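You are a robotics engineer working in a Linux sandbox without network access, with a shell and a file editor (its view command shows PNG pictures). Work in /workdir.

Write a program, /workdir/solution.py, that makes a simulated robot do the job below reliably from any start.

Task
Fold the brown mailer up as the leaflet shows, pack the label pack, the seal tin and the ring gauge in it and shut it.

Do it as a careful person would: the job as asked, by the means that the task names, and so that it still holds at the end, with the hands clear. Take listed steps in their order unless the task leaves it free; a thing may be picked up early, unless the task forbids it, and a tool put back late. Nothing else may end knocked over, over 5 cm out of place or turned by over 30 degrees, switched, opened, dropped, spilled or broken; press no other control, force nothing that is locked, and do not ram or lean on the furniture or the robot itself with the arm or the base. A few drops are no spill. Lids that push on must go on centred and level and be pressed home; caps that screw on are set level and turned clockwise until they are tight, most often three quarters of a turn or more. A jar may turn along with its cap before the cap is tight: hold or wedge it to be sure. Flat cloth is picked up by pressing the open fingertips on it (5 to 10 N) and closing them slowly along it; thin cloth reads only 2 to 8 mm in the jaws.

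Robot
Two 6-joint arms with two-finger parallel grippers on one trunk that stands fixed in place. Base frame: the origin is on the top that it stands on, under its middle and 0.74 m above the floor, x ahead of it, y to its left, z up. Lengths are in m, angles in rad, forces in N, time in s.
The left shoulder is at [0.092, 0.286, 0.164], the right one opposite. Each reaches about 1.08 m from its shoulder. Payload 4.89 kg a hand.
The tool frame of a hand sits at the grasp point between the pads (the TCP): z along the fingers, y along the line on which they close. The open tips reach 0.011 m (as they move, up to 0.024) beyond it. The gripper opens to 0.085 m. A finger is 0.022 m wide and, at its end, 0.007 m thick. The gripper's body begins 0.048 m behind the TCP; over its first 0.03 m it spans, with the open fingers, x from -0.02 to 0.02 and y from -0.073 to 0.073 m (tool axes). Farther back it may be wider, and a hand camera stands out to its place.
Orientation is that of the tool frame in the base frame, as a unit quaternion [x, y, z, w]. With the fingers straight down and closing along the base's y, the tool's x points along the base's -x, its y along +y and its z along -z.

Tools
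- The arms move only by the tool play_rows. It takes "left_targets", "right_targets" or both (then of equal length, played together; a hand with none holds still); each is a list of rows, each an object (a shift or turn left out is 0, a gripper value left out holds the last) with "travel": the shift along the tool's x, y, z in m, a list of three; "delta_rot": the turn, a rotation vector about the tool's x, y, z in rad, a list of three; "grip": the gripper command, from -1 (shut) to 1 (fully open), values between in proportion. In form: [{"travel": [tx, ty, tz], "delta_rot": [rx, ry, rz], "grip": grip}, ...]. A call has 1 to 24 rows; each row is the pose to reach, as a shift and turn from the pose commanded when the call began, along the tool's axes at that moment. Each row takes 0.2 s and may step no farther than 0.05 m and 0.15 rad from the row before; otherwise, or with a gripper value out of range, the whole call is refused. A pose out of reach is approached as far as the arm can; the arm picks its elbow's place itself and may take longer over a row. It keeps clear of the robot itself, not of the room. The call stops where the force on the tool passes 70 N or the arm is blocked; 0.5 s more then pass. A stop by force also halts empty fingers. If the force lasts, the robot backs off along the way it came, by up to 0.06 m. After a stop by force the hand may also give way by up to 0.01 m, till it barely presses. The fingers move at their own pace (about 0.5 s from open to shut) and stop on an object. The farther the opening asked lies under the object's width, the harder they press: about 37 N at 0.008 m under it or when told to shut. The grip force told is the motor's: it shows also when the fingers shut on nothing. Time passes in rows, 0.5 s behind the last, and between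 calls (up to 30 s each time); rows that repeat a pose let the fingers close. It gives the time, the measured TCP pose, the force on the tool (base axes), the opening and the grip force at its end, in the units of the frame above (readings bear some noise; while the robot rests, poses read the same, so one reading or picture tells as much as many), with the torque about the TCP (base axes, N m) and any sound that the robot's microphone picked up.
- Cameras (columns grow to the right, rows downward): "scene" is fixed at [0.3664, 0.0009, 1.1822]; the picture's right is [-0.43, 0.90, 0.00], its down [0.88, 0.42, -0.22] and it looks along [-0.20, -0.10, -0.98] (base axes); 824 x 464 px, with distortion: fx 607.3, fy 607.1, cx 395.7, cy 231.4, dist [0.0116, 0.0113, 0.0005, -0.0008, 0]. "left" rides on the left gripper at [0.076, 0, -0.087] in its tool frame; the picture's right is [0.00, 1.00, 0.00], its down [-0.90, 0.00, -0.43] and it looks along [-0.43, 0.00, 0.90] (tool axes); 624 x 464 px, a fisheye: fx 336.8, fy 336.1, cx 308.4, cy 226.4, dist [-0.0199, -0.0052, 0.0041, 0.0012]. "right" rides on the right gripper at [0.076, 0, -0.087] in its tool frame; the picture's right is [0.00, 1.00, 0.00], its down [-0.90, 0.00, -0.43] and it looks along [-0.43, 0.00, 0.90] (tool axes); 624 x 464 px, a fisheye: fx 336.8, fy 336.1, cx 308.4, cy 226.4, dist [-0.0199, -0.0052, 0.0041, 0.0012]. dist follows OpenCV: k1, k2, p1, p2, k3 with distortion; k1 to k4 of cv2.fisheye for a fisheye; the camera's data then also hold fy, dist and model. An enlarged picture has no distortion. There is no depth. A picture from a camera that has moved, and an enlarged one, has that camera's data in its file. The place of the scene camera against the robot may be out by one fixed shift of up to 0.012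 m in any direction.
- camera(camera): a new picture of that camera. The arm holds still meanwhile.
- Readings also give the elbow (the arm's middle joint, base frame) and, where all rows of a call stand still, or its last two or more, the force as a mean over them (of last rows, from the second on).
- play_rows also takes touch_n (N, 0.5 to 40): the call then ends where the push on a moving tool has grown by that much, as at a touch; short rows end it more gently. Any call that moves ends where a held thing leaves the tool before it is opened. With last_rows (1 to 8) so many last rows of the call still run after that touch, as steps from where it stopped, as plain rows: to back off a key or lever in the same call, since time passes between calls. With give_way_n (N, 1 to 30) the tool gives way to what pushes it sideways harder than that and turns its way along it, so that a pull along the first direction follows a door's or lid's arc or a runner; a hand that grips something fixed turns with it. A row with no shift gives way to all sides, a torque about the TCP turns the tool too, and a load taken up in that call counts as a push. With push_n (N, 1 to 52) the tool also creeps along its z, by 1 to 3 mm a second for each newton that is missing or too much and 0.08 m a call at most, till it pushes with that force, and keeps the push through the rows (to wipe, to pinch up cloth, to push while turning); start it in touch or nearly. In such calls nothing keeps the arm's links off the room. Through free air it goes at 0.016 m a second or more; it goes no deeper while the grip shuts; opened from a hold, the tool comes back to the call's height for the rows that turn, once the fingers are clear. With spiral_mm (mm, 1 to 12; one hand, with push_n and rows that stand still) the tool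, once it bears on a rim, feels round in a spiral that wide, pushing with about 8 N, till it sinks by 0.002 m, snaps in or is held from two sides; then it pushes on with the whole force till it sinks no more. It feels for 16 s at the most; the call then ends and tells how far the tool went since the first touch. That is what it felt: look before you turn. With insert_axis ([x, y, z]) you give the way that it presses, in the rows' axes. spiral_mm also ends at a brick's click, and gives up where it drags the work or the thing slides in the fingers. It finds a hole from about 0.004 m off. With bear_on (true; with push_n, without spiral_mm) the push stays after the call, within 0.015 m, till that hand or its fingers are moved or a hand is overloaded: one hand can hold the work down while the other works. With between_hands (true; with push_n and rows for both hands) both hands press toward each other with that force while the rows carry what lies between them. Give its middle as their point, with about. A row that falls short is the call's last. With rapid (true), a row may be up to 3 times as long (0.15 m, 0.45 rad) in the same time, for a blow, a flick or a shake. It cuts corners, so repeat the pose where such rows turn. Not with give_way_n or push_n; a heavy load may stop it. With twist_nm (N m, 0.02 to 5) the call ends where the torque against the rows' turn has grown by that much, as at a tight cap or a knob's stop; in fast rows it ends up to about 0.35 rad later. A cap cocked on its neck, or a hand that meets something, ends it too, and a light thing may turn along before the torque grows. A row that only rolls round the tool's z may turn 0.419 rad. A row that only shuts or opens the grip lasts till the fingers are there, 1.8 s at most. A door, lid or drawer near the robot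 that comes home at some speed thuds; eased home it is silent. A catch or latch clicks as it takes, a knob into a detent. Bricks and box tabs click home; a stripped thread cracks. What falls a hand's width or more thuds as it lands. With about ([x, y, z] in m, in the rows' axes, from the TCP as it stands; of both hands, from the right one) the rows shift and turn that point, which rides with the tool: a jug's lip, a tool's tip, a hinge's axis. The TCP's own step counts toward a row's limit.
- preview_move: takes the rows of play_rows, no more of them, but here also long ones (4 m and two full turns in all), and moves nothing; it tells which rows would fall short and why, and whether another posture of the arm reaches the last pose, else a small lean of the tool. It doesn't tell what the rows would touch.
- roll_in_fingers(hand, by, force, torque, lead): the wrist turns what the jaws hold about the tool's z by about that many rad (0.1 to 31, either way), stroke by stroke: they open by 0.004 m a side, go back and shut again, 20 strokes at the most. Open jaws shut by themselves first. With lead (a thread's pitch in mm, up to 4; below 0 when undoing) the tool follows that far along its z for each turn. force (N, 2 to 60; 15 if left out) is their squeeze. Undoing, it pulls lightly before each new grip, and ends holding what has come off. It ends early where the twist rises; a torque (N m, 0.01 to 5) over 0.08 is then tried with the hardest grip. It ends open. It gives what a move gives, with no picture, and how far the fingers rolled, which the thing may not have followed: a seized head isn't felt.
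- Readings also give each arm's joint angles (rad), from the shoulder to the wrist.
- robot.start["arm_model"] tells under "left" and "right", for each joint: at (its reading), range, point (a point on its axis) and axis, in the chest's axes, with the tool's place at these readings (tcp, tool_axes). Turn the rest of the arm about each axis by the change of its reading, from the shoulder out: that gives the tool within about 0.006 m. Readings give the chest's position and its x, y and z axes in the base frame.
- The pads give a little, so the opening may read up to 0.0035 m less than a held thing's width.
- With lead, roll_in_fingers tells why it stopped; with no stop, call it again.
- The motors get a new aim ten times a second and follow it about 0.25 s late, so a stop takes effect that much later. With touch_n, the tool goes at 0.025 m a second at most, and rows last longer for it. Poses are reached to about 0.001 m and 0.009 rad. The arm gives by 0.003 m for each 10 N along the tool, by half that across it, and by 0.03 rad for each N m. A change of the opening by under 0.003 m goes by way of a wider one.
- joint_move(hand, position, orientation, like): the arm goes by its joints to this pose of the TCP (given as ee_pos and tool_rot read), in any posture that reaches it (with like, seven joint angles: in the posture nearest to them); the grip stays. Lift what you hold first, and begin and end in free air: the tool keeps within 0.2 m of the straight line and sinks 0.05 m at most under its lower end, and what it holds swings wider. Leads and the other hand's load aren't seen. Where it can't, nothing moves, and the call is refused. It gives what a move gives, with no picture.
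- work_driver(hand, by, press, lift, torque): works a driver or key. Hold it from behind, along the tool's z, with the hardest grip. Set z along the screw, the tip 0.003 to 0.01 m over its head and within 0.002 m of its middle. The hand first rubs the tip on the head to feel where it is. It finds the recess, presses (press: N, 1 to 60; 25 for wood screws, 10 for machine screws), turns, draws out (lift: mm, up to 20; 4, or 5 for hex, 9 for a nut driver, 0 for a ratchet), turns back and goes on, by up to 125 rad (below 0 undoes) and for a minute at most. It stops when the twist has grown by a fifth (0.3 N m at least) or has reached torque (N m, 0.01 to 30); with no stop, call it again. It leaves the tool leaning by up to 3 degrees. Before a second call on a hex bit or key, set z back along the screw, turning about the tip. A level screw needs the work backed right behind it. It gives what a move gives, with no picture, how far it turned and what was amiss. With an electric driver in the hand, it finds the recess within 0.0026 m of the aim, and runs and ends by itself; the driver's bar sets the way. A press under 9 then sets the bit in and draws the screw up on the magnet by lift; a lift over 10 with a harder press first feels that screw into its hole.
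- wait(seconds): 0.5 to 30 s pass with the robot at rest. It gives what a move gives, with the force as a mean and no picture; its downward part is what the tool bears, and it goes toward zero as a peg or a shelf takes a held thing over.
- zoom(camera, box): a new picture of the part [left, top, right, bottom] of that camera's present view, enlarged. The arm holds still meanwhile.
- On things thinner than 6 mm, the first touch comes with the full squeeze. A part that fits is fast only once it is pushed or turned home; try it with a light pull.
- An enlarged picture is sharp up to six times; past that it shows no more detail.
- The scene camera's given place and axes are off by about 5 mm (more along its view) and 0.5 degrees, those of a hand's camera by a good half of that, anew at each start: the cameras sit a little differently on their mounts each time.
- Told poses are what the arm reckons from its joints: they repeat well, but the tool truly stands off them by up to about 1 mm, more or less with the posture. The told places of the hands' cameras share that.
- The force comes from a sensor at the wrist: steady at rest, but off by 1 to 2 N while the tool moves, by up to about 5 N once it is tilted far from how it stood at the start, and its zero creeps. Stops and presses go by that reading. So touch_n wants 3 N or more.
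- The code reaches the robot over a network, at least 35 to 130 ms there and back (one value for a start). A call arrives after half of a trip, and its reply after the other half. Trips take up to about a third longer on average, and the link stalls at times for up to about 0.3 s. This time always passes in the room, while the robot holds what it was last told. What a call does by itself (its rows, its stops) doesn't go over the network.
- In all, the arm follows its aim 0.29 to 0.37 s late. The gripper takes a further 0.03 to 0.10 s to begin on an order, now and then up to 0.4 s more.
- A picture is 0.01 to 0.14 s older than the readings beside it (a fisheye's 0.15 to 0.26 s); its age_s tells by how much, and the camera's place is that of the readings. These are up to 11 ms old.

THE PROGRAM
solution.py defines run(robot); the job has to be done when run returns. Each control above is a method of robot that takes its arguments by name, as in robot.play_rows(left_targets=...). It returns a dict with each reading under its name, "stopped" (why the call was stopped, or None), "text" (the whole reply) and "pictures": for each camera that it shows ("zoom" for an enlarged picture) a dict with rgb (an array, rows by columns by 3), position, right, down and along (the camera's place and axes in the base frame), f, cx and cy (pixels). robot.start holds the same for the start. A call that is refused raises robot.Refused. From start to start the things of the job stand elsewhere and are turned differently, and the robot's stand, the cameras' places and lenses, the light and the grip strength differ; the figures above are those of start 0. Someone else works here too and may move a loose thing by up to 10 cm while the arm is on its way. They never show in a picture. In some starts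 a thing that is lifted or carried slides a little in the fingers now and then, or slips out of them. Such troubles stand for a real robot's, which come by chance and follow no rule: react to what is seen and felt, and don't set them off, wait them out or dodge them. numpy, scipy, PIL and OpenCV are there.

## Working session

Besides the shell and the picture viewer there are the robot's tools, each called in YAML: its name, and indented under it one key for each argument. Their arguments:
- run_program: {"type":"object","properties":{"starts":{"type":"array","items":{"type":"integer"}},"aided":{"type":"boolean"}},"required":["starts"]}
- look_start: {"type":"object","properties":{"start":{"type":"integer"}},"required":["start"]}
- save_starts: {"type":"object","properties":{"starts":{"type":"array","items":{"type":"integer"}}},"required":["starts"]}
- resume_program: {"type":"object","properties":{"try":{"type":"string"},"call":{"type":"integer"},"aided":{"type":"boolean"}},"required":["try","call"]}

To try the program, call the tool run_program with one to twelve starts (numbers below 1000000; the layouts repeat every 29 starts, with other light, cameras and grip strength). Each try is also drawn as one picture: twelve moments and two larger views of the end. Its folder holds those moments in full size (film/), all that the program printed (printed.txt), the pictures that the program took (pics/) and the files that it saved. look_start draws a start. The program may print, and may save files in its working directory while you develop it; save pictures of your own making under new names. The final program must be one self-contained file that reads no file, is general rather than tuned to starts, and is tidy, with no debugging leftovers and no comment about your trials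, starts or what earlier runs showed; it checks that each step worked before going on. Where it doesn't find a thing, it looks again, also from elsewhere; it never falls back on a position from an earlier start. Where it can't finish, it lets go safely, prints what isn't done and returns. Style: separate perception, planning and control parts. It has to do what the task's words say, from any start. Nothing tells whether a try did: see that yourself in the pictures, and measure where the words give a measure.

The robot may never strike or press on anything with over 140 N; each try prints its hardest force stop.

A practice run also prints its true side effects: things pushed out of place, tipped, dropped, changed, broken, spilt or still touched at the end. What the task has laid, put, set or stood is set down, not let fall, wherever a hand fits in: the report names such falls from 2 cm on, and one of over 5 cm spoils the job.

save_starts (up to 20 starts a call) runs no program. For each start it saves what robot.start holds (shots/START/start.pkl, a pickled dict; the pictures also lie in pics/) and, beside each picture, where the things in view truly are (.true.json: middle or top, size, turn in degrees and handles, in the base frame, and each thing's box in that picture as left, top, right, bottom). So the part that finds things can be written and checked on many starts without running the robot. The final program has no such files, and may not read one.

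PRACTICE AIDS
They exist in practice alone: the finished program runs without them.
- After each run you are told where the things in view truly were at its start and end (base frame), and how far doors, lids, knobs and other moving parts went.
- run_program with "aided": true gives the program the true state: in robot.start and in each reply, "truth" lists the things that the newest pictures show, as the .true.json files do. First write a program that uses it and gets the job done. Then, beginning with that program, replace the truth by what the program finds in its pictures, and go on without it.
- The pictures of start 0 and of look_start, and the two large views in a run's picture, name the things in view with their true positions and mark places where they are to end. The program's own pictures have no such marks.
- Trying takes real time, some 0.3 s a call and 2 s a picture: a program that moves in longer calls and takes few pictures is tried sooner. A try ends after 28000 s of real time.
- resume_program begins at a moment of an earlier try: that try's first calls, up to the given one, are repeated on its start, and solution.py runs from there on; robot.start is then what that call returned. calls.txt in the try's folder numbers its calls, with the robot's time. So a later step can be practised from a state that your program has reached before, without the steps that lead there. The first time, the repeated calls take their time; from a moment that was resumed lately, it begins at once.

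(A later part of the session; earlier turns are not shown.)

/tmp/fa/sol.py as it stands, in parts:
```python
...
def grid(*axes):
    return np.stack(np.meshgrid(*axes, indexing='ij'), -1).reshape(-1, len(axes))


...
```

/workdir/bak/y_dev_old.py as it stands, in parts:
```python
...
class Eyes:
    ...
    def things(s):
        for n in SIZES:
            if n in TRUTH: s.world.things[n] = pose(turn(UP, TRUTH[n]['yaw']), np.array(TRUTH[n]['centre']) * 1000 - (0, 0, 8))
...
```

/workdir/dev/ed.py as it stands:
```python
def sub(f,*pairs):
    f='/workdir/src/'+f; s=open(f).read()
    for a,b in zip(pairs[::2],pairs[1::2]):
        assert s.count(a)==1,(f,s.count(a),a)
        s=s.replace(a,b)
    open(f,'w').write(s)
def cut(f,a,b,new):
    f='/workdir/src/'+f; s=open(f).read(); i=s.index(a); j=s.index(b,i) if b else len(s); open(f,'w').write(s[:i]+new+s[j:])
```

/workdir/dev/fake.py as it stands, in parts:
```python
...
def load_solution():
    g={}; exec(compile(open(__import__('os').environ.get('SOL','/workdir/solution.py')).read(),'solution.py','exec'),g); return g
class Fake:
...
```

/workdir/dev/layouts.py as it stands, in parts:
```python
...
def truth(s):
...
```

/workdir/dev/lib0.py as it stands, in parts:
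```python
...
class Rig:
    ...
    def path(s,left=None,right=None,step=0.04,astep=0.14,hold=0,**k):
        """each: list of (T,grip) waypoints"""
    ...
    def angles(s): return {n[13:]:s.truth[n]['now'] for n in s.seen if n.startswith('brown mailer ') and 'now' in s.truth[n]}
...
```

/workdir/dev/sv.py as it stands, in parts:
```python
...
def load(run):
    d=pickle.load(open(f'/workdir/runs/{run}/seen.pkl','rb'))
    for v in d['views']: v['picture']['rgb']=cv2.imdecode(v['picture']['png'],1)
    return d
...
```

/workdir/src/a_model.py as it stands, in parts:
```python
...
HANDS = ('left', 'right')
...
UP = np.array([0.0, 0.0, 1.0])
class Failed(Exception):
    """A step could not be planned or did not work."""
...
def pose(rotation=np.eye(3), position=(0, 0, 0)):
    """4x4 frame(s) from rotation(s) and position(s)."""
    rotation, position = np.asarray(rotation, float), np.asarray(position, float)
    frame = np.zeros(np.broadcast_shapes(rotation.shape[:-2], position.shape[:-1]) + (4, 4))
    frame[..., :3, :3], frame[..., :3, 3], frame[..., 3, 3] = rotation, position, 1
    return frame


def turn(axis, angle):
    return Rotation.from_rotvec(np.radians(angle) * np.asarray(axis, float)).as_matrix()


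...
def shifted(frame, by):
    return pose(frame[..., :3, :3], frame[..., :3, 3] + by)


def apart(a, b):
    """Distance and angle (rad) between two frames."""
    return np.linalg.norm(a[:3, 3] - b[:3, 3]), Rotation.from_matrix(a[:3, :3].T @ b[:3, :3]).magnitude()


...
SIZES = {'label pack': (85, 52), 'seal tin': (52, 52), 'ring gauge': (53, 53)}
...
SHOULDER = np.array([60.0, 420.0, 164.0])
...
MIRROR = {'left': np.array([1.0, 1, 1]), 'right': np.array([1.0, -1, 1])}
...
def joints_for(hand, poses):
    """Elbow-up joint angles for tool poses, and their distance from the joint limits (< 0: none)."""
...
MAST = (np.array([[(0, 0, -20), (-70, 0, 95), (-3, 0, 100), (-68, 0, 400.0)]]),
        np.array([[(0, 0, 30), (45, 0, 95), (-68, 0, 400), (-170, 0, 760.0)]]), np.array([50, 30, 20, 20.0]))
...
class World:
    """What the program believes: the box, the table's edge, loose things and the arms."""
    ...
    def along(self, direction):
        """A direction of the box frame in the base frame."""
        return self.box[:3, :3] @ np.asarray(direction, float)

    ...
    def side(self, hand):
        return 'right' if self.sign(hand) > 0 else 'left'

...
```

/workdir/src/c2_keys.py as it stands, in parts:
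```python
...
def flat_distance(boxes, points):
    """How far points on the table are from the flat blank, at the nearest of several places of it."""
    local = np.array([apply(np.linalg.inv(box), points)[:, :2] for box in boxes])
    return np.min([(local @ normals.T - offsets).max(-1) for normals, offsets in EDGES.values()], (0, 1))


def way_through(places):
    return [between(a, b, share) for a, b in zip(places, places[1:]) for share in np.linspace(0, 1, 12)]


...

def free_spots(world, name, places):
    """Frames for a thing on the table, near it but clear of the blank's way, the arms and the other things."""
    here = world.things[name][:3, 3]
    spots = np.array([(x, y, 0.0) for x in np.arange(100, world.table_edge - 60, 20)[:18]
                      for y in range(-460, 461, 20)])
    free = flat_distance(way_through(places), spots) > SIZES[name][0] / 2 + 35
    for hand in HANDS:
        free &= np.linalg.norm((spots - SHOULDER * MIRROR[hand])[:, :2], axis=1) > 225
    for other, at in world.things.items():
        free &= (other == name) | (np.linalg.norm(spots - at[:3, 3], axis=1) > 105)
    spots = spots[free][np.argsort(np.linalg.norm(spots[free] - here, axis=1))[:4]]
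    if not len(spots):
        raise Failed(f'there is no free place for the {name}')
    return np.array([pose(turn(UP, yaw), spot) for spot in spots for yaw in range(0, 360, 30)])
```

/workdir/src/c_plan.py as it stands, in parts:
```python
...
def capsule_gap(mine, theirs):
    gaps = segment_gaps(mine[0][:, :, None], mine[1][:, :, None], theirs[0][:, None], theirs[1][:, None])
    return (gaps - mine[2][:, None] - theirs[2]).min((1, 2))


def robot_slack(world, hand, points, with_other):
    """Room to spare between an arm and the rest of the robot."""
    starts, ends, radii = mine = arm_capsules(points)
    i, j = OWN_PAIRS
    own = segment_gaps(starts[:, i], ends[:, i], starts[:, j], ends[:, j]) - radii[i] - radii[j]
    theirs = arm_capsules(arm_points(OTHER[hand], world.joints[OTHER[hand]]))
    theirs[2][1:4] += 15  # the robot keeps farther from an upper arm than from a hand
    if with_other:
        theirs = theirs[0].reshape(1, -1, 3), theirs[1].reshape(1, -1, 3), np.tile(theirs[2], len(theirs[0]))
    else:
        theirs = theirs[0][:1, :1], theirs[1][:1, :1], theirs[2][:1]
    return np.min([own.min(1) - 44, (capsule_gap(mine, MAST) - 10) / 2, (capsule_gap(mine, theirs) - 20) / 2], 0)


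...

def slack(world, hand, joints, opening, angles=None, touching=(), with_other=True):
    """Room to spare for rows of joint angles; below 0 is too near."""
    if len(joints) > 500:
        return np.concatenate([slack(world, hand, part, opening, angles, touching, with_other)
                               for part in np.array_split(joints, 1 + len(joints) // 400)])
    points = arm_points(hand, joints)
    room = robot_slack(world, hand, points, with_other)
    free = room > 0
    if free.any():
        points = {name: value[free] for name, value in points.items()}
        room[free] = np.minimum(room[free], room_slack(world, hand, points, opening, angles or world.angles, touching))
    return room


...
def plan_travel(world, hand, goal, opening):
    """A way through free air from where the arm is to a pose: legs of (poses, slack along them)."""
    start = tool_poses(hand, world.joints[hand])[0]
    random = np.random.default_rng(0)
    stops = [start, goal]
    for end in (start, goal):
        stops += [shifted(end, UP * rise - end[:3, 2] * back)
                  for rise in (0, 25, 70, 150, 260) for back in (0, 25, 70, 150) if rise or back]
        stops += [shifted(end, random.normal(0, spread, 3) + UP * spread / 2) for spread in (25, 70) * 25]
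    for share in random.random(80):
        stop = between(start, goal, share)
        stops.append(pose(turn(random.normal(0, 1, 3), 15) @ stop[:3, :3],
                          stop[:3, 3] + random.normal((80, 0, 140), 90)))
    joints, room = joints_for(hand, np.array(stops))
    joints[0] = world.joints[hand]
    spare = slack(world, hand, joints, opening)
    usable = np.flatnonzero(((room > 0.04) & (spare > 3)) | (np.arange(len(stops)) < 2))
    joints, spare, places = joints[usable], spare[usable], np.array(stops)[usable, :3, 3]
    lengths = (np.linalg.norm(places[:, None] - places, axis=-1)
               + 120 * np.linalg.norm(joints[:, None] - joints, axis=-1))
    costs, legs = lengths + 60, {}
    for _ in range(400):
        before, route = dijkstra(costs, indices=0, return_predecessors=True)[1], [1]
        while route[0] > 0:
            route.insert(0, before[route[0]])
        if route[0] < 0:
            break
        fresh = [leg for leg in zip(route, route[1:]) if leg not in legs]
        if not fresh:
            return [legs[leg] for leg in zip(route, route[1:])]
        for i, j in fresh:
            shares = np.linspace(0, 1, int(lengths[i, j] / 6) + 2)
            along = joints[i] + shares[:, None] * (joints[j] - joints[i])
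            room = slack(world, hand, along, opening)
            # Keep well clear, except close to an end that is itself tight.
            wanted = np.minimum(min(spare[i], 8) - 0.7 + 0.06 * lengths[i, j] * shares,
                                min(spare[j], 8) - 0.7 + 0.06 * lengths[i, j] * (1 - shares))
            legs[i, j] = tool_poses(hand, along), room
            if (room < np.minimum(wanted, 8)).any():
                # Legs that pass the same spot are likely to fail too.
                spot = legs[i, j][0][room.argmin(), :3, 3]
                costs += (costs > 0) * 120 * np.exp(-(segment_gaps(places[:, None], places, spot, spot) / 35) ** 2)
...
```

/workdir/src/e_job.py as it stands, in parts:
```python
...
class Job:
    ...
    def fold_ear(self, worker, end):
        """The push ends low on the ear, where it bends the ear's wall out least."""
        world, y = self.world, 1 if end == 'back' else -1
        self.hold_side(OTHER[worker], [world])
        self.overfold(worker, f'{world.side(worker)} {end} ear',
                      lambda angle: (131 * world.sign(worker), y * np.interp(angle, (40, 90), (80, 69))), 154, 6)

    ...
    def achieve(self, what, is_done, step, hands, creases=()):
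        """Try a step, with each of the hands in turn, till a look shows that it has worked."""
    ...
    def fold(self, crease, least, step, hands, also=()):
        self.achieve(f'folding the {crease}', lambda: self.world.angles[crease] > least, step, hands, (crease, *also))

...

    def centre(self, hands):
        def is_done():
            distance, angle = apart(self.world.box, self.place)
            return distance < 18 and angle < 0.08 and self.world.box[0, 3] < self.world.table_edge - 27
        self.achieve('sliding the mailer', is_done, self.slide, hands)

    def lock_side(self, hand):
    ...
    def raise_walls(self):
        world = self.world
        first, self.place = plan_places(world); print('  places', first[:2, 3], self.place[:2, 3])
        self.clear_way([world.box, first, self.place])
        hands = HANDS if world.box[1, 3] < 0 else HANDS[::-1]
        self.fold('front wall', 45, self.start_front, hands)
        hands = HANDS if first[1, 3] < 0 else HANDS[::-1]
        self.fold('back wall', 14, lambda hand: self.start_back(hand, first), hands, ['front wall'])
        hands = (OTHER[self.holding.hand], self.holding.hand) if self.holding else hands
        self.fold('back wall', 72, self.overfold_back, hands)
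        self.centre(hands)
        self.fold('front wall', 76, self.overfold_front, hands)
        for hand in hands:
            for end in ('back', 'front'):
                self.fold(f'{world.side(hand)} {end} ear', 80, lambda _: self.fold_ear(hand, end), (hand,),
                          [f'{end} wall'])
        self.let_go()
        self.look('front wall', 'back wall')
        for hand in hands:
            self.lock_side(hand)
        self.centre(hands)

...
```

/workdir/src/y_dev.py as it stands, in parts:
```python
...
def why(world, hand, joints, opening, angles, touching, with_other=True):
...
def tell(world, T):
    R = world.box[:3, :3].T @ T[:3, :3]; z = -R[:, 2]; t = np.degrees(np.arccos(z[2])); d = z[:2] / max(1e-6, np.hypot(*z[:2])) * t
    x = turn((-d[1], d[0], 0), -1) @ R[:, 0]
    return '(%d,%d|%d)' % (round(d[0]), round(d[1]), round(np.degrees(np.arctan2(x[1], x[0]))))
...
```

```bash
cd /workdir && cat src/y_dev.py; cat dev/fake.py; cat dev/FA; cat dev/B; cat dev/R; cat dev/ed.py
```

```text
# ---- dev layer ----
import pickle, base64, time
np.set_printoptions(precision=1, suppress=True, linewidth=200)
LAYOUTS = {0: (198, -28, 347), 1: (286, 8, 397), 2: (193, 69, 397), 3: (247, 50, 346), 4: (317, 65, 397), 5: (254, 73, 399), 6: (318, -11, 397), 7: (269, -115, 446), 8: (172, 20, 396), 9: (288, -131, 395), 10: (171, -48, 347), 11: (299, 96, 397), 12: (260, -38, 397), 13: (287, -54, 397), 14: (146, 78, 700), 15: (229, 24, 348), 16: (331, -148, 446), 17: (215, 23, 397), 18: (241, 39, 397), 19: (160, 14, 397), 20: (70, -179, 247), 21: (278, -13, 397), 22: (194, -115, 348), 23: (194, 63, 444), 24: (171, 260, 347), 25: (251, -17, 397), 26: (212, -58, 448), 27: (238, -62, 347), 28: (214, -100, 397)}
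TRUTH, SEEN_AT, RECORDS, VIEWS = {}, {}, [], []
MODE = 'own'
class Spy:
    def __init__(s, robot): s.r = robot; s.n = 0; s.seen = []; s.start = s.see(robot.start); s.Refused = robot.Refused
    def see(s, r):
        t = r.get('truth')
        if t:
            s.seen = []
            for th in (t['things'] if isinstance(t, dict) else t): TRUTH[th['name']] = th; SEEN_AT[th['name']] = s.n; s.seen.append(th['name'])
        return r
    def __getattr__(s, name):
        def call(**k):
            s.n += 1; r = s.see(getattr(s.r, name)(**k))
            x = [l for l in r['text'].split('\n') if not l.startswith(('left_', 'right_', 'time', 'chest', 'taken', 'left joints allow', 'right joints allow', 'pictures', 'stops so far'))]
            if any(x) and not globals().get('FAKE') and name not in ('zoom', 'camera'): print('  #', s.n, name, ' | '.join(x)[:200])
            return r
        return call
def short(n): return ''.join(w[0] for w in n.split()) if n != 'lid' else 'lid'
def true_angles(): return {n: TRUTH['brown mailer ' + n]['now'] for n in PANELS if 'brown mailer ' + n in TRUTH and 'now' in TRUTH['brown mailer ' + n]}
def true_box():
    m = TRUTH['brown mailer']; c = np.array(m['centre']) * 1000; yaw = m['yaw']
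    frames = panel_frames(true_angles()); a, b = [], []
    for n in ('left outer wall', 'right outer wall', 'front wall', 'back wall'):
        t = TRUTH.get('brown mailer ' + n)
        if t and SEEN_AT['brown mailer ' + n] == SEEN_AT['brown mailer']: a.append(PANELS[n].out[:2] * PANELS[n].hinge); b.append(np.array(t['pivot'][:2]) * 1000 - c[:2])
    if a and not m['tilt']:
        z = sum(complex(*q) * complex(*p).conjugate() for p, q in zip(a, b)); fine = np.degrees(np.angle(z))
        yaw += np.clip((fine - yaw + 180) % 360 - 180, -0.5, 0.5)
    return flat_pose(c[0], c[1], yaw)
def true_thing(n): return pose(turn(UP, TRUTH[n]['yaw']), np.array(TRUTH[n]['centre']) * 1000 - (0, 0, 8))
def belief(w): return copy.deepcopy({k: getattr(w, k) for k in ('box', 'angles', 'locked', 'table_edge', 'things', 'loads', 'joints', 'opening')})
class TruthEyes:
    def __init__(s, robot, arms, world): s.robot, s.arms, s.world = robot, arms, world
    def shoot(s, hand):
        if not globals().get('FAKE'): s.arms.wait(0.5)
        s.arms.note(s.robot.camera(camera=hand)); return dict(hand=hand)
    def find_table_edge(s, views):
        c = np.array(TRUTH['brown mailer']['centre'][:2]) * 1000
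        s.world.table_edge = min(LAYOUTS.values(), key=lambda l: np.hypot(*(c - l[:2])))[2]
    def find_mailer(s, views): s.world.box = true_box(); return True
    def calibrate(s, views): s.world.box = true_box(); return True
    def find_things(s, views, names):
        for n in names:
            if n in TRUTH and not (globals().get('FAKE') and n in s.__dict__.setdefault('had', set())): s.world.things[n] = true_thing(n)
            s.__dict__.setdefault('had', set()).add(n)
    def locate(s, view, name):
        if not globals().get('FAKE'): s.world.things[name] = true_thing(name)
        return True
    def track(s, views, creases):
        if not globals().get('FAKE'): s.world.box = true_box(); s.world.angles.update(true_angles())
        elif 'ear' in STEP[0] or 'front wall' in STEP[0] and s.world.angles['back wall'] > 50: s.world.angles.update({'back wall': 71, 'front wall': 81})
        return True
def recorded(cls):
    class Recorded(cls):
        def shoot(s, hand):
            view = cls.shoot(s, hand)
            if not globals().get('FAKE'):
                p = dict(s.arms.reading['pictures'][hand]); p['png'] = cv2.imencode('.png', p.pop('rgb'))[1]
                VIEWS.append((view, dict(hand=hand, picture=p, call=s.robot.n, time=s.arms.reading['time'], tool=s.arms.pose(hand), belief=belief(s.world), truth=copy.deepcopy(TRUTH), seen_at=dict(SEEN_AT), box=true_box() if 'brown mailer' in TRUTH else None)))
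            return view
    def wrap(name):
        def call(s, views, *more):
            ids = [i for v in (views if isinstance(views, list) else [views]) for i, (w, _) in enumerate(VIEWS) if w is v]
            before = belief(s.world); t = time.process_time(); result = getattr(cls, name)(s, views, *more)
            RECORDS.append(dict(name=name, views=ids, args=more, before=before, after=belief(s.world), result=result, step=STEP[0]))
            if cls is not TruthEyes and 'brown mailer' in TRUTH: report(s, s.world, name, more, result, time.process_time() - t)
            return result
        return call
    for name in ('find_table_edge', 'find_mailer', 'calibrate', 'find_things', 'locate', 'track'): setattr(Recorded, name, wrap(name))
    return Recorded
def report(eyes, w, name, args, result, cpu):
    out = []
    if name in ('find_mailer', 'calibrate', 'track') and w.box is not None:
        d = np.linalg.inv(true_box()) @ w.box; out += [d[:2, 3], round(yaw_of(d), 1), '%.2f' % getattr(eyes, 'share', 0)]
        for n in (args[0] if args else ()): out.append('%s %.0f/%.0f' % (short(n), w.angles[n], true_angles().get(n, np.nan)))
    if name == 'find_table_edge': out.append(round(w.table_edge))
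    for n in (args[0] if name == 'find_things' else args if name == 'locate' else ()):
        if n in w.things and n in TRUTH and result is not False: d = np.linalg.inv(true_thing(n)) @ w.things[n]; out += [short(n), d[:3, 3], round((yaw_of(d) + 90) % 180 - 90) if n == 'label pack' else '']
        else: out += [short(n), 'not found']
    print('  see', name, *out, *(['cpu %.0f' % cpu] if cpu > 3 else []))
LAST = {}
def log(job, tag, *more):
    a = job.arms; B = job.world.box
    if globals().get('FAKE'): return
    ch = {short(n): round(v) for n, v in true_angles().items() if abs(v - LAST.get(n, 0)) > 1.5}
    LAST.update({n: v for n, v in true_angles().items() if short(n) in ch})
    F = [np.round(B[:3, :3].T @ a.force(h)).astype(int).tolist() for h in HANDS]; box = ()
    if 'brown mailer' in TRUTH:
        m = TRUTH['brown mailer']; off = apply(np.linalg.inv(B), np.array(m['centre']) * 1000)
        if np.abs(off - (0, 0, 2)).max() > 1.6 or m['tilt'] or abs(m['yaw'] - yaw_of(B)) > 1: box = 'box', np.round(off).astype(int), round(m['yaw'] - yaw_of(B)), m['tilt']
    print(f"{a.robot.n} {a.reading['time']:.0f}s {tag}", *[round(m, 1) if isinstance(m, float) else m for m in more], 'F', *[str(f).replace(' ', '') for f in F], ' '.join(f'{k}={v}' for k, v in ch.items()), *box)
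Job.log = log
STEP, STATES, BRIEF = [''], [], []
def job_state(job):
    a = job.arms
    return copy.deepcopy(dict(world=belief(job.world), aim=a.aim, asked=a.asked, call=a.robot.n, truth=TRUTH, seen_at=SEEN_AT, job={k: v for k, v in job.__dict__.items() if k not in ('world', 'arms', 'eyes', 'look', 'let_go')},
                              eyes={k: v for k, v in job.eyes.__dict__.items() if k not in ('world', 'arms', 'robot')}))
def restore(job, s):
    job.world.__dict__.update(s['world']); job.arms.aim, job.arms.asked, job.arms.robot.n = s['aim'], s['asked'], s['call']
    job.__dict__.update(s['job']); job.eyes.__dict__.update(s['eyes'])
    for k, v in s['truth'].items(): TRUTH.setdefault(k, v); SEEN_AT.setdefault(k, -1)
    if globals().get('FAKE'):
        for h in HANDS: job.arms.robot.r.put(h, s['aim'][h]); job.arms.robot.r.state[h + '_grip_width'] = s['asked'][h] / 1000
_achieve, _survey = Job.achieve, Job.survey
def survey(job):
    if not globals().get('STATE'): return _survey(job)
    job.past = pickle.loads(base64.b64decode(STATE)); past = job.past; restore(job, past[0]); job.past = past
    job.look = job.let_go = lambda *a: None
def achieve(job, what, is_done, step, hands, creases=()):
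    past = job.__dict__.pop('past', None)
    if past:
        STATES.append(past.pop(0))
        if past: restore(job, past[0]); job.past = past; return
        restore(job, STATES.pop()); del job.look, job.let_go; job.arms.note(job.arms.robot.start if not globals().get('FAKE') else job.arms.robot.r.state)
    if globals().get('STOP') and what.startswith(STOP): raise Failed('dev stop')
    STATES.append(job_state(job)); STEP[0] = what; tries = []
    print('==', len(STATES) - 1, what, job.arms.robot.n)
    try: _achieve(job, what, is_done, lambda h: (tries.append(h), step(h)), hands, creases)
    finally:
        job.log('after')
        if len(tries) != 1: BRIEF.append(f'{len(STATES) - 1}:{short(what)}x{len(tries)}')
        save()
def save():
    if not globals().get('FAKE'): pickle.dump(STATES, open('states.pkl', 'wb')); pickle.dump(dict(views=[v for _, v in VIEWS], records=RECORDS), open('seen.pkl', 'wb'))
Job.survey, Job.achieve = survey, achieve
_run = run
def run(robot):
    global Eyes
    Eyes = recorded(TruthEyes if MODE == 'truth' or globals().get('FAKE') else Eyes); spy = Spy(robot)
    try: _run(spy)
    finally:
        save()
        if not globals().get('FAKE') and not globals().get('STATE'): print(' ' * 1900)
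        print('BRIEF', *BRIEF, 'last', len(STATES) - 1, STEP[0])
def why(world, hand, joints, opening, angles, touching, with_other=True):
    p = arm_points(hand, joints); starts, ends, radii = mine = arm_capsules(p); i, j = OWN_PAIRS
    own = (segment_gaps(starts[:, i], ends[:, i], starts[:, j], ends[:, j]) - radii[i] - radii[j]).min(1)
    theirs = arm_capsules(arm_points(OTHER[hand], world.joints[OTHER[hand]]))
    c = {'own': own - 44, 'mast': (capsule_gap(mine, MAST) - 10) / 2}
    if with_other: c['other'] = (capsule_gap(mine, theirs) - 20) / 2
    global panel_frames
    keep, things, edge = panel_frames, world.things, world.table_edge
    frames = keep(angles)
    try:
        panel_frames = lambda a: {}; world.things = {}; c['table'] = room_slack(world, hand, p, opening, angles, touching); world.table_edge = -1e9
        for n, t in things.items(): world.things = {n: t}; c[n] = room_slack(world, hand, p, opening, angles, touching)
        world.things = {}
        for n in frames: panel_frames = lambda a: {n: frames[n]}; c[short(n)] = room_slack(world, hand, p, opening, angles, touching)
    finally: panel_frames, world.things, world.table_edge = keep, things, edge
    return c
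def tell(world, T):
    R = world.box[:3, :3].T @ T[:3, :3]; z = -R[:, 2]; t = np.degrees(np.arccos(z[2])); d = z[:2] / max(1e-6, np.hypot(*z[:2])) * t
    x = turn((-d[1], d[0], 0), -1) @ R[:, 0]
    return '(%d,%d|%d)' % (round(d[0]), round(d[1]), round(np.degrees(np.arctan2(x[1], x[0]))))
_plan_stroke = plan_stroke
def plan_stroke(world, hand, keys, with_other=True):
    try: c, poses = _plan_stroke(world, hand, keys, with_other)
    except Failed as e:
        if globals().get('WHY'):
            key = keys[int(str(e).split('pose ')[1].split()[0]) - 1]; T = world.box @ pose(key.rotations, key.places); q, room = joints_for(hand, T); ok = (room > 0.04) & (key.cost < 50)
            print('  why', e, key.angles, 'reachable', ok.sum())
            if ok.any():
                c = why(world, hand, q[ok], key.opening, {**world.angles, **key.angles}, key.touching, with_other); m = np.min(list(c.values()), 0)
                for i in np.argsort(-m)[:3]: print('    ', tell(world, T[ok][i]), {k: round(float(v[i]), 1) for k, v in c.items() if v[i] < 3})
        raise
    if globals().get('WHY'): print('  plan', hand, round(c, 1), ' '.join(k for k, _ in itertools.groupby(tell(world, T) for T in poses)))
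    return c, poses
_plan_travel = plan_travel
def plan_travel(world, hand, goal, opening):
    try: return _plan_travel(world, hand, goal, opening)
    except Failed:
        for n, q in (('from', world.joints[hand][None]), ('to', joints_for(hand, goal)[0])):
            print('  travel', n, np.round(np.degrees(q[0])), apply(np.linalg.inv(world.box) @ tool_poses(hand, q)[0], (0, 0, 24)), {k: round(float(v[0]), 1) for k, v in why(world, hand, q, opening, world.angles, ()).items() if v[0] < 8})
        raise
_plan_fixed = plan_fixed
def plan_fixed(hand, key, panel, scenes, with_other=True):
    try: c, poses = _plan_fixed(hand, key, panel, scenes, with_other)
    except Failed as e:
        if globals().get('WHY'):
            on = np.linalg.inv(panel_frames(scenes[0].angles)[panel]) @ pose(key.rotations, key.places)
            for n, sc in enumerate(scenes):
                T = sc.frame(panel) @ on; q, room = joints_for(hand, T); ok = (room > 0.04) & (key.cost < 50)
                if not ok.any(): print('  scene', n, 'unreachable'); continue
                w = why(sc.imagine(joints={OTHER[hand]: np.atleast_2d(sc.joints[OTHER[hand]])[-1]}), hand, q[ok], key.opening, sc.angles, key.touching, with_other); m = np.min(list(w.values()), 0); i = m.argmax()
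                print('  scene', n, (m > 0).sum(), tell(sc, T[ok][i]), {k: round(float(v[i]), 1) for k, v in w.items() if v[i] < 3})
        raise
    if globals().get('WHY'): print('  fixed', hand, panel, round(c, 1), tell(scenes[0], poses[0]), np.round(apply(np.linalg.inv(scenes[0].box) @ poses[0], (0, 0, 24))))
    return c, poses
"""kinematic stand-in for the robot, to try the planning offline"""
import pickle, json, time, sys
def load_solution():
    g={}; exec(compile(open(__import__('os').environ.get('SOL','/workdir/solution.py')).read(),'solution.py','exec'),g); return g
class Fake:
    class Refused(Exception): pass
    def __init__(s,g,start,box=None):
        import numpy as np
        s.g=g; s.np=np; d=pickle.load(open(f'/workdir/shots/{start}/start.pkl','rb')); T={}
        sys.path.insert(0,'/workdir/dev'); import layouts; T=layouts.truth(start)
        T={k:v for k,v in T.items() if not k.startswith('brown mailer ')}
        if box: T['brown mailer'].update(centre=[box[0]/1000,box[1]/1000,.002],yaw=box[2])
        d['truth']=list(T.values()); s.start=d; s.state={k:v for k,v in d.items() if k!='pictures'}; s.state['text']=''; s.state['stopped']=None
        s.cmd={h:g['pose'](g['Rotation'].from_quat(d[h+'_tool_rot']).as_matrix(),1000*np.array(d[h+'_ee_pos'])) for h in g['HANDS']}
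        s.trace=[]
        g['Arms'].press=lambda *a,**k:0.0
    def pinch(s,h):
        import inspect
        names=[f.function for f in inspect.stack(0)]
        if 'roll_side' in names and 'nudge' in names: s.state['text']='click click'
        return ('pinch' in names or 'start_back' in names) and 'travel' not in names
    def put(s,h,T):
        g=s.g; s.cmd[h]=T; q,room=g['joints_for'](h,T)
        if room[0]<0: print('   FAKE: out of range',h,q)
        s.state.update({h+'_ee_pos':(T[:3,3]/1000).tolist(),h+'_tool_rot':g['Rotation'].from_matrix(T[:3,:3]).as_quat().tolist(),h+'_joint angles':s.np.insert(q[0],2,0).tolist()})
    def play_rows(s,**k):
        s.state['text']=''
        g=s.g; np=s.np
        for h in g['HANDS']:
            rows=k.get(h+'_targets')
            if rows:
                C=s.cmd[h]; prev=C
                for r in rows:
                    T=C@g['pose'](g['Rotation'].from_rotvec(r['delta_rot']).as_matrix(),1000*np.array(r['travel']))
                    d,a=g['apart'](prev,T); assert d<50 and a<0.15,(d,a); prev=T
                s.put(h,T); w=(rows[-1]['grip']+1)/2*0.085; was=s.state[h+'_grip_width']; s.state[h+'_grip_width']=0.052 if w==0 and (was==0.052 or was>0.08 and T[2,3]<45) else 0.003 if w==0 and s.pinch(h) else w; s.state['time']+=0.2*len(rows)+0.7
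        return dict(s.state)
    def joint_move(s,hand,position,orientation,like=None):
        s.put(hand,s.g['pose'](s.g['Rotation'].from_quat(orientation).as_matrix(),1000*s.np.array(position))); return dict(s.state)
    def wait(s,seconds): s.state['text']=''; s.state['time']+=seconds; return dict(s.state)
    def zoom(s,**k): return dict(s.state)
    def camera(s,**k): return dict(s.state,pictures=s.start['pictures'])
if __name__=='__main__':
    g=load_solution(); t=time.time()
    box=[float(v) for v in sys.argv[2].split(',')] if len(sys.argv)>2 else None
    import os; g['FAKE']=True; g['WHY']=bool(os.environ.get('WHY'))
    F=Fake(g,int(sys.argv[1]),box); g['run'](F); import resource; print('MB',resource.getrusage(resource.RUSAGE_SELF).ru_maxrss//1024,'cpu',round(time.time()-t,1),'sim',round(F.state['time']))
#!/bin/bash
# offline run over layouts
cd /workdir; export OMP_NUM_THREADS=1; mkdir -p /tmp/fa; cp solution.py /tmp/fa/sol.py
echo ${@:-$(seq 0 28)} | tr ' ' '\n' | xargs -P2 -I{} sh -c 'SOL=/tmp/fa/sol.py /usr/bin/env python3 dev/fake.py {} > /tmp/fa/{}.txt 2>&1'
for s in ${@:-$(seq 0 28)}; do echo "$s: $(grep -v -E '^(==|The mailer is)' /tmp/fa/$s.txt | uniq | tail -7 | cut -c1-170 | tr '\n' '|' | sed 's/Not done[^|]*//')"; done
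#!/bin/bash
# B [extra files]: dev build (with logging layer)
cd /workdir; P=""; [ -f src/b_perception.py ] && P=src/b_perception.py
cat src/a_model.py $P src/c_plan.py src/c2_keys.py src/d_control.py src/e_job.py src/z_run.py src/y_dev.py "$@" > solution.py; python3 -m py_compile solution.py
#!/bin/bash
# R try N [tail] : build with the saved states up to step N of that try
cd /workdir; dev/B $3; f=$(find runs/$1* -name "states.pkl" | head -1)
python3 -c "
import pickle,base64;d=pickle.load(open('$f','rb'))[:$2+1];print('call',d[-1]['call']);open('solution.py','a').write('STATE = %r\n'%base64.b64encode(pickle.dumps(d)).decode())"
def sub(f,*pairs):
    f='/workdir/src/'+f; s=open(f).read()
    for a,b in zip(pairs[::2],pairs[1::2]):
        assert s.count(a)==1,(f,s.count(a),a)
        s=s.replace(a,b)
    open(f,'w').write(s)
def cut(f,a,b,new):
    f='/workdir/src/'+f; s=open(f).read(); i=s.index(a); j=s.index(b,i) if b else len(s); open(f,'w').write(s[:i]+new+s[j:])
```

```bash
cd /workdir && python3 - <<'E'
s=open('dev/fake.py').read()
s=s.replace("if 'roll_side' in names and 'nudge' in names:","if 'drive_home' in names and 'unpinch' not in names:")
open('dev/fake.py','w').write(s)
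E
dev/B; (WHY=1 timeout 300 python3 dev/fake.py 15 2>&1 | tail -32 | cut -c1-220) & (timeout 300 python3 dev/fake.py 10 2>&1 | tail -12| cut -c1-220 > /tmp/f10.txt); wait; cat /tmp/f10.txt; python3 -c "
import sys; sys.path.insert(0,'dev'); import layouts
for s in range(29):
    T=layouts.truth(s); print(s,[ (n.split()[0],[round(1000*v) for v in T[n]['centre'][:2]]) for n in ('brown mailer','label pack','seal tin','ring gauge') if n in T], T['brown mailer']['yaw'], [(n,[round(1000*v) for v in T[n]['centre']]) for n in T if not n.startswith('brown') and n not in ('label pack','seal tin','ring gauge')])
"
```

```text
  plan right 23.9 (0,0|90) (0,-10|90) (0,-20|90) (0,-30|90) (-10,-40|75)
== 1 folding the back wall 37
  fixed right front wall 1.1 (0,-23|0) [-60. -69.  31.]
  fixed left floor 1.7 (20,0|90) [ 55. 104.   5.]
  fixed left floor 0.3 (10,-20|60) [182.  38.   7.]
== 2 folding the back wall 57
  plan right 22.6 (-10,0|180) (-10,10|180) (-10,10|165) (-10,10|150) (0,10|150) (0,10|135) (0,20|135) (-10,20|135)
== 3 sliding the mailer 68
  fixed right front wall 1.0 (0,-23|0) [-45. -69.  31.]
== 4 folding the front wall 79
  fixed left floor 0.5 (10,-20|120) [182.   8.   7.]
  plan right 10.8 (-10,-40|75) (0,-30|90)
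== 5 folding the left back ear 90
  plan right 60.5 (-50,-20|120) (-40,-20|135) (-30,-20|150) (-20,-20|165)
  travel from [ -8.  -1. 110.  63.  50.  32.] [-158.9  -79.3  248.6] {}
  travel to [-11.  -3. 158. 119.  47. -56.] [-131.    88.3   15.4] {'own': 3.2, 'lbe': 4.9, 'liw': 7.4}
folding the left back ear: the right hand finds no way
  plan right 60.5 (-50,-20|120) (-40,-20|135) (-30,-20|150) (-20,-20|165)
  travel from [ -8.  -1. 110.  63.  50.  32.] [-158.9  -79.3  248.6] {}
  travel to [-11.  -3. 158. 119.  47. -56.] [-131.    88.3   15.4] {'own': 3.2, 'lbe': 4.9, 'liw': 7.4}
folding the left back ear: the right hand finds no way
  plan right 60.5 (-50,-20|120) (-40,-20|135) (-30,-20|150) (-20,-20|165)
  travel from [ -8.  -1. 110.  63.  50.  32.] [-158.9  -79.3  248.6] {}
  travel to [-11.  -3. 158. 119.  47. -56.] [-131.    88.3   15.4] {'own': 3.2, 'lbe': 4.9, 'liw': 7.4}
folding the left back ear: the right hand finds no way
  plan right 60.5 (-50,-20|120) (-40,-20|135) (-30,-20|150) (-20,-20|165)
  travel from [ -8.  -1. 110.  63.  50.  32.] [-158.9  -79.3  248.6] {}
  travel to [-11.  -3. 158. 119.  47. -56.] [-131.    88.3   15.4] {'own': 3.2, 'lbe': 4.9, 'liw': 7.4}
folding the left back ear: the right hand finds no way
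Giving up: folding the left back ear did not work. Not done: fold the mailer up; pack the label pack; pack the seal tin; pack the ring gauge; shut the mailer
BRIEF 5:ftlbex4 last 5 folding the left back ear
MB 148 cpu 37.3 sim 200
  places [353.   0.] [311.   0.]
== 0 moving the seal tin aside 18
moving the seal tin aside: there is no free place for the seal tin
moving the seal tin aside: there is no free place for the seal tin
moving the seal tin aside: there is no free place for the seal tin
moving the seal tin aside: there is no free place for the seal tin
Giving up: moving the seal tin aside did not work. Not done: fold the mailer up; pack the label pack; pack the seal tin; pack the ring gauge; shut the mailer
BRIEF 0:mtstax4 last 0 moving the seal tin aside
MB 103 cpu 1.8 sim 29
0 [('brown', [198, -28]), ('label', [263, -337]), ('seal', [245, 311]), ('ring', [6, 213])] 64.0 []
1 [('brown', [286, 8]), ('label', [164, -298]), ('seal', [198, 317]), ('ring', [98, 297])] 74.0 []
2 [('brown', [193, 69]), ('label', [33, -194]), ('seal', [314, 359]), ('ring', [73, 237])] 92.0 []
3 [('brown', [247, 50]), ('label', [30, -262]), ('seal', [40, 196]), ('ring', [232, 312])] 108.0 []
4 [('brown', [317, 65]), ('label', [101, -305]), ('seal', [58, 256]), ('ring', [295, 348])] 86.0 []
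5 [('brown', [254, 73]), ('label', [186, -335]), ('seal', [290, 308]), ('ring', [-1, 285])] 124.0 []
6 [('brown', [318, -11]), ('label', [184, -286]), ('seal', [226, 336]), ('ring', [229, 253])] 90.0 []
7 [('brown', [269, -115]), ('label', [314, -425]), ('seal', [257, 149]), ('ring', [169, 278])] 72.0 []
8 [('brown', [172, 20]), ('label', [164, -237]), ('seal', [233, 259]), ('ring', [275, 440])] 122.0 []
9 [('brown', [288, -131]), ('label', [243, -578]), ('seal', [103, 82]), ('ring', [196, 180])] 99.0 []
10 [('brown', [171, -48]), ('label', [216, -361]), ('seal', [217, 239]), ('ring', [293, 354])] 113.0 []
11 [('brown', [299, 96]), ('label', [91, -224]), ('seal', [331, 399]), ('ring', [165, 331])] 100.0 []
12 [('brown', [260, -38]), ('label', [249, -396]), ('seal', [252, 313]), ('ring', [3, 239])] 68.0 []
13 [('brown', [287, -54]), ('label', [274, -444]), ('seal', [55, 271]), ('ring', [196, 251])] 78.0 []
14 [('brown', [146, 78]), ('label', [260, 385]), ('seal', [250, -303]), ('ring', [281, -157])] -95.0 [('leaflet', [544, -27, 133]), ('bundle of envelopes', [580, 530, 7]), ('stapler arm', [579, -431, 41])]
15 [('brown', [229, 24]), ('label', [126, -266]), ('seal', [172, 361]), ('ring', [19, 226])] 101.0 []
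16 [('brown', [331, -148]), ('label', [180, -611]), ('seal', [328, 189]), ('ring', [150, 80])] 81.0 []
17 [('brown', [215, 23]), ('label', [163, -274]), ('seal', [267, 246]), ('ring', [80, 296])] 119.0 []
18 [('brown', [241, 39]), ('label', [219, -343]), ('seal', [226, 381]), ('ring', [349, 270])] 115.0 []
19 [('brown', [160, 14]), ('label', [323, -375]), ('seal', [34, 225]), ('ring', [290, 333])] 96.0 []
20 [('brown', [70, -179]), ('label', [152, -615]), ('seal', [58, 228]), ('ring', [63, 136])] 112.0 []
21 [('brown', [278, -13]), ('label', [258, -383]), ('seal', [241, 363]), ('ring', [155, 237])] 67.0 []
22 [('brown', [194, -115]), ('label', [197, -435]), ('seal', [206, 215]), ('ring', [26, 229])] 106.0 []
23 [('brown', [194, 63]), ('label', [364, -266]), ('seal', [370, 332]), ('ring', [228, 267])] 119.0 []
24 [('brown', [171, 260]), ('label', [111, -127]), ('seal', [157, 612]), ('ring', [299, 478])] 85.0 []
25 [('brown', [251, -17]), ('label', [251, -439]), ('seal', [168, 269]), ('ring', [259, 265])] 69.0 []
26 [('brown', [212, -58]), ('label', [380, -529]), ('seal', [147, 220]), ('ring', [239, 208])] 122.0 []
27 [('brown', [238, -62]), ('label', [257, -312]), ('seal', [176, 236]), ('ring', [26, 187])] 64.0 []
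28 [('brown', [214, -100]), ('label', [265, -382]), ('seal', [236, 242]), ('ring', [-5, 223])] 66.0 []
```

```bash
cd /workdir && python3 - <<'E'
import sys; sys.path.insert(0,'dev')
from ed import *
sub('c_plan.py',
'def robot_slack(world, hand, points, with_other):\n    """Room to spare between an arm and the rest of the robot."""',
'def robot_slack(world, hand, points, with_other, passing):\n    """Room to spare between an arm and the rest of the robot. In passing, an arm needs little room from itself."""',
"    return np.min([own.min(1) - 44, (capsule_gap(mine, MAST) - 10) / 2, (capsule_gap(mine, theirs) - 20) / 2], 0)",
"    return np.min([(own.min(1) - 44) * (10 if passing else 1), (capsule_gap(mine, MAST) - 10) / 2,\n                   (capsule_gap(mine, theirs) - 20) / 2], 0)",
"def slack(world, hand, joints, opening, angles=None, touching=(), with_other=True):","def slack(world, hand, joints, opening, angles=None, touching=(), with_other=True, passing=False):",
"slack(world, hand, part, opening, angles, touching, with_other)\n","slack(world, hand, part, opening, angles, touching, with_other, passing)\n",
"room = robot_slack(world, hand, points, with_other)","room = robot_slack(world, hand, points, with_other, passing)",
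"    spare = slack(world, hand, joints, opening)\n","    spare = slack(world, hand, joints, opening, passing=True)\n",
"room = slack(world, hand, along, opening)","room = slack(world, hand, along, opening, passing=True)")
cut('c2_keys.py',"def free_spots(",None,'''def free_spots(world, name, places):
    """Frames for a thing on the table, near it but clear of the blank's way, the arms and the other things."""
    here, radius = world.things[name][:3, 3], np.hypot(*SIZES[name]) / 2
    spots = grid(np.arange(0, min(world.table_edge - radius - 10, 460), 10), np.arange(-680, 681, 10), [0.0])
    room = flat_distance(way_through(places), spots) - radius - 12
    for hand in HANDS:
        room = np.minimum(room, np.linalg.norm((spots - SHOULDER * MIRROR[hand])[:, :2], axis=1) - 190)
    for other, at in world.things.items():
        if other != name:
            room = np.minimum(room, np.linalg.norm(spots - at[:3, 3], axis=1) - radius - SIZES[other][0] / 2 - 20)
    spots, room = spots[room > 0], room[room > 0]
    if not len(spots):
        raise Failed(f'there is no free place for the {name}')
    best = np.argsort(np.linalg.norm(spots - here, axis=1) - 8 * np.minimum(room, 20))[:24:4]
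    return np.array([pose(turn(UP, yaw), spot) for spot in spots[best] for yaw in range(0, 360, 30)])
''')
E
dev/B; dev/FA 15 10 24 0
```

```text
15: folding the left back ear: the right hand finds no way|  travel from [ -8.  -1. 110.  63.  50.  32.] [-158.9  -79.3  248.6] {}|  travel to [-11.  -3. 158. 119.  47. -56.] [-131.    88.3   15.4] {'own': 3.2, 'lbe': 4.9, 'liw': 7.4}|folding the left back ear: the right hand finds no way|Giving up: folding the left back ear did not work. |BRIEF 5:ftlbex4 last 5 folding the left back ear|MB 150 cpu 37.1 sim 200|
10:   places [353.   0.] [311.   0.]|BRIEF 14:stmx0 last 21 folding the lid|MB 149 cpu 42.8 sim 772|
24:   places [353. -20.] [311. -20.]|BRIEF 14:stmx0 last 21 folding the lid|MB 150 cpu 40.2 sim 798|
0:   places [353.   0.] [311.   0.]|BRIEF 13:stmx0 last 20 folding the lid|MB 149 cpu 34.1 sim 714|
```

```bash
cd /workdir && cat > /tmp/d1.py <<'E'
import sys; sys.path.insert(0,'/workdir/dev')
import fake, pickle
g=fake.load_solution(); g['FAKE']=True
F=fake.Fake(g,15)
pt=g['plan_travel']
class Stop(BaseException): pass
def spy(world,hand,goal,opening):
    try: return pt(world,hand,goal,opening)
    except g['Failed']:
        pickle.dump((g['belief'](world),hand,goal,opening),open('/tmp/case.pkl','wb')); raise Stop
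g['plan_travel']=spy
try: g['run'](F)
except Stop: pass
E
python3 /tmp/d1.py | tail -3; cat > /tmp/d2.py <<'E'
import sys; sys.path.insert(0,'/workdir/dev')
import fake, pickle
g=fake.load_solution(); globals().update(g)
b,hand,goal,opening=pickle.load(open('/tmp/case.pkl','rb')); w=World(); w.__dict__.update(b)
print(tell(w,goal), {k:round(v) for k,v in w.angles.items() if v})
for d in [(0,0,0),(-10,0,0),(-20,0,0),(-30,0,0),(0,10,0),(0,20,0),(0,0,10),(0,0,20),(-20,0,20),(-30,0,20),(-30,-20,20),(-30,-40,20),(-30,0,50),(-20,-20,50),(-10,20,30)]:
    T=shifted(goal,w.along(d)); q,room=joints_for(hand,T); print(d,room.round(2),{k:round(float(v[0]),1) for k,v in why(w,hand,q,0,w.angles,()).items() if v[0]<10})
E
python3 /tmp/d2.py
```

```text
  travel from [ -8.  -1. 110.  63.  50.  32.] [-158.9  -79.3  248.6] {}
  travel to [-11.  -3. 158. 119.  47. -56.] [-131.    88.3   15.4] {'own': 3.2, 'lbe': 4.9, 'liw': 7.4}
BRIEF last 5 folding the left back ear
(-50,-20|120) {'front wall': 81, 'back wall': 71}
(0, 0, 0) [0.1] {'own': 3.2, 'lbe': 4.9, 'liw': 7.4}
(-10, 0, 0) [0.1] {'own': 3.0, 'liw': 8.1}
(-20, 0, 0) [0.1] {'own': 1.5, 'liw': 9.8}
(-30, 0, 0) [0.1] {'own': -2.4}
(0, 10, 0) [0.1] {'own': -5.2, 'lbe': 5.2, 'liw': 8.7}
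(0, 20, 0) [0.1] {'own': -14.0, 'liw': 9.7}
(0, 0, 10) [0.1] {'own': 5.6, 'lbe': 2.4}
(0, 0, 20) [0.1] {'own': 0.0, 'lbe': 1.2}
(-20, 0, 20) [0.1] {'own': -11.1}
(-30, 0, 20) [0.1] {'own': -15.5}
(-30, -20, 20) [0.2] {'own': 4.4}
(-30, -40, 20) [0.2] {}
(-30, 0, 50) [0.2] {'own': -30.4}
(-20, -20, 50) [0.2] {'own': -3.1}
(-10, 20, 30) [0.1] {'own': -31.0}
```

```bash
cd /workdir && python3 - <<'E'
import sys; sys.path.insert(0,'dev')
from ed import *
sub('c_plan.py',"for spread in (25, 70) * 25]","for spread in (18, 30, 70) * 25]")
sub('e_job.py',
'''    def centre(self, hands):
        def is_done():
            distance, angle = apart(self.world.box, self.place)
            return distance < 18 and angle < 0.08 and self.world.box[0, 3] < self.world.table_edge - 27
        self.achieve('sliding the mailer', is_done, self.slide, hands)
''','''    def is_in_place(self):
        distance, angle = apart(self.world.box, self.place)
        return distance < 18 and angle < 0.08 and self.world.box[0, 3] < self.world.table_edge - 27

    def centre(self, hands):
        self.achieve('sliding the mailer', self.is_in_place, self.slide, hands)

    def fold_ears(self, hands, ends):
        for hand, end in itertools.product(hands, ends):
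            self.fold(f'{self.world.side(hand)} {end} ear', 80, lambda _: self.fold_ear(hand, end), (hand,),
                      [f'{end} wall'])
''',
'''        self.centre(hands)
        self.fold('front wall', 76, self.overfold_front, hands)
        for hand in hands:
            for end in ('back', 'front'):
                self.fold(f'{world.side(hand)} {end} ear', 80, lambda _: self.fold_ear(hand, end), (hand,),
                          [f'{end} wall'])
''','''        if self.place[0, 3] < 330:  # there the arms would hardly get behind the back ears
            self.fold_ears(hands, ['back'])
            hands = hands[::-1]
        self.centre(hands)
        self.fold('front wall', 76, self.overfold_front, hands)
        self.fold_ears(hands, ['back', 'front'])
''')
E
dev/B; cat >> /tmp/d2.py <<'E'
print(len(plan_travel(w,hand,goal,opening)))
E
python3 /tmp/d2.py | tail -1; dev/FA 15 3 22 27
```

```text
  travel to [-11.  -3. 158. 119.  47. -56.] [-131.    88.3   15.4] {'own': 3.2, 'lbe': 4.9, 'liw': 7.4}
15:   places [353.   0.] [312.   0.]|BRIEF 6:ftfwx0 7:ftrbex0 9:ftlbex0 15:stmx0 last 22 folding the lid|MB 149 cpu 36.6 sim 747|
3:   places [353.   0.] [310.   0.]|BRIEF 7:ftfwx0 8:ftrbex0 10:ftlbex0 16:stmx0 last 23 folding the lid|MB 149 cpu 42.6 sim 730|
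22:   places [353. -20.] [312. -20.]|BRIEF 6:ftfwx0 7:ftlbex0 9:ftrbex0 15:stmx0 last 22 folding the lid|MB 150 cpu 43.4 sim 759|
27:   places [353.   0.] [311.   0.]|BRIEF 7:ftfwx0 8:ftrbex0 10:ftlbex0 16:stmx0 last 23 folding the lid|MB 149 cpu 42.8 sim 736|Traceback (most recent call last):
  File "/tmp/d2.py", line 8, in <module>
    print(len(plan_travel(w,hand,goal,opening)))
              ~~~~~~~~~~~^^^^^^^^^^^^^^^^^^^^^
  File "solution.py", line 2170, in plan_travel
    try: return _plan_travel(world, hand, goal, opening)
                ~~~~~~~~~~~~^^^^^^^^^^^^^^^^^^^^^^^^^^^^
  File "solution.py", line 980, in plan_travel
    raise Blocked(f'the {hand} hand finds no way')
Blocked: the right hand finds no way
```

```bash
cd /workdir && rm -rf bak/src_042 && cp -r src bak/src_042 && (nohup dev/FA 1 2 4 5 6 7 8 9 10 11 12 13 16 17 18 19 21 23 24 25 26 28 0 > /tmp/fa_all.txt 2>&1 &) ; sleep 1; echo started
```

```text
started
```

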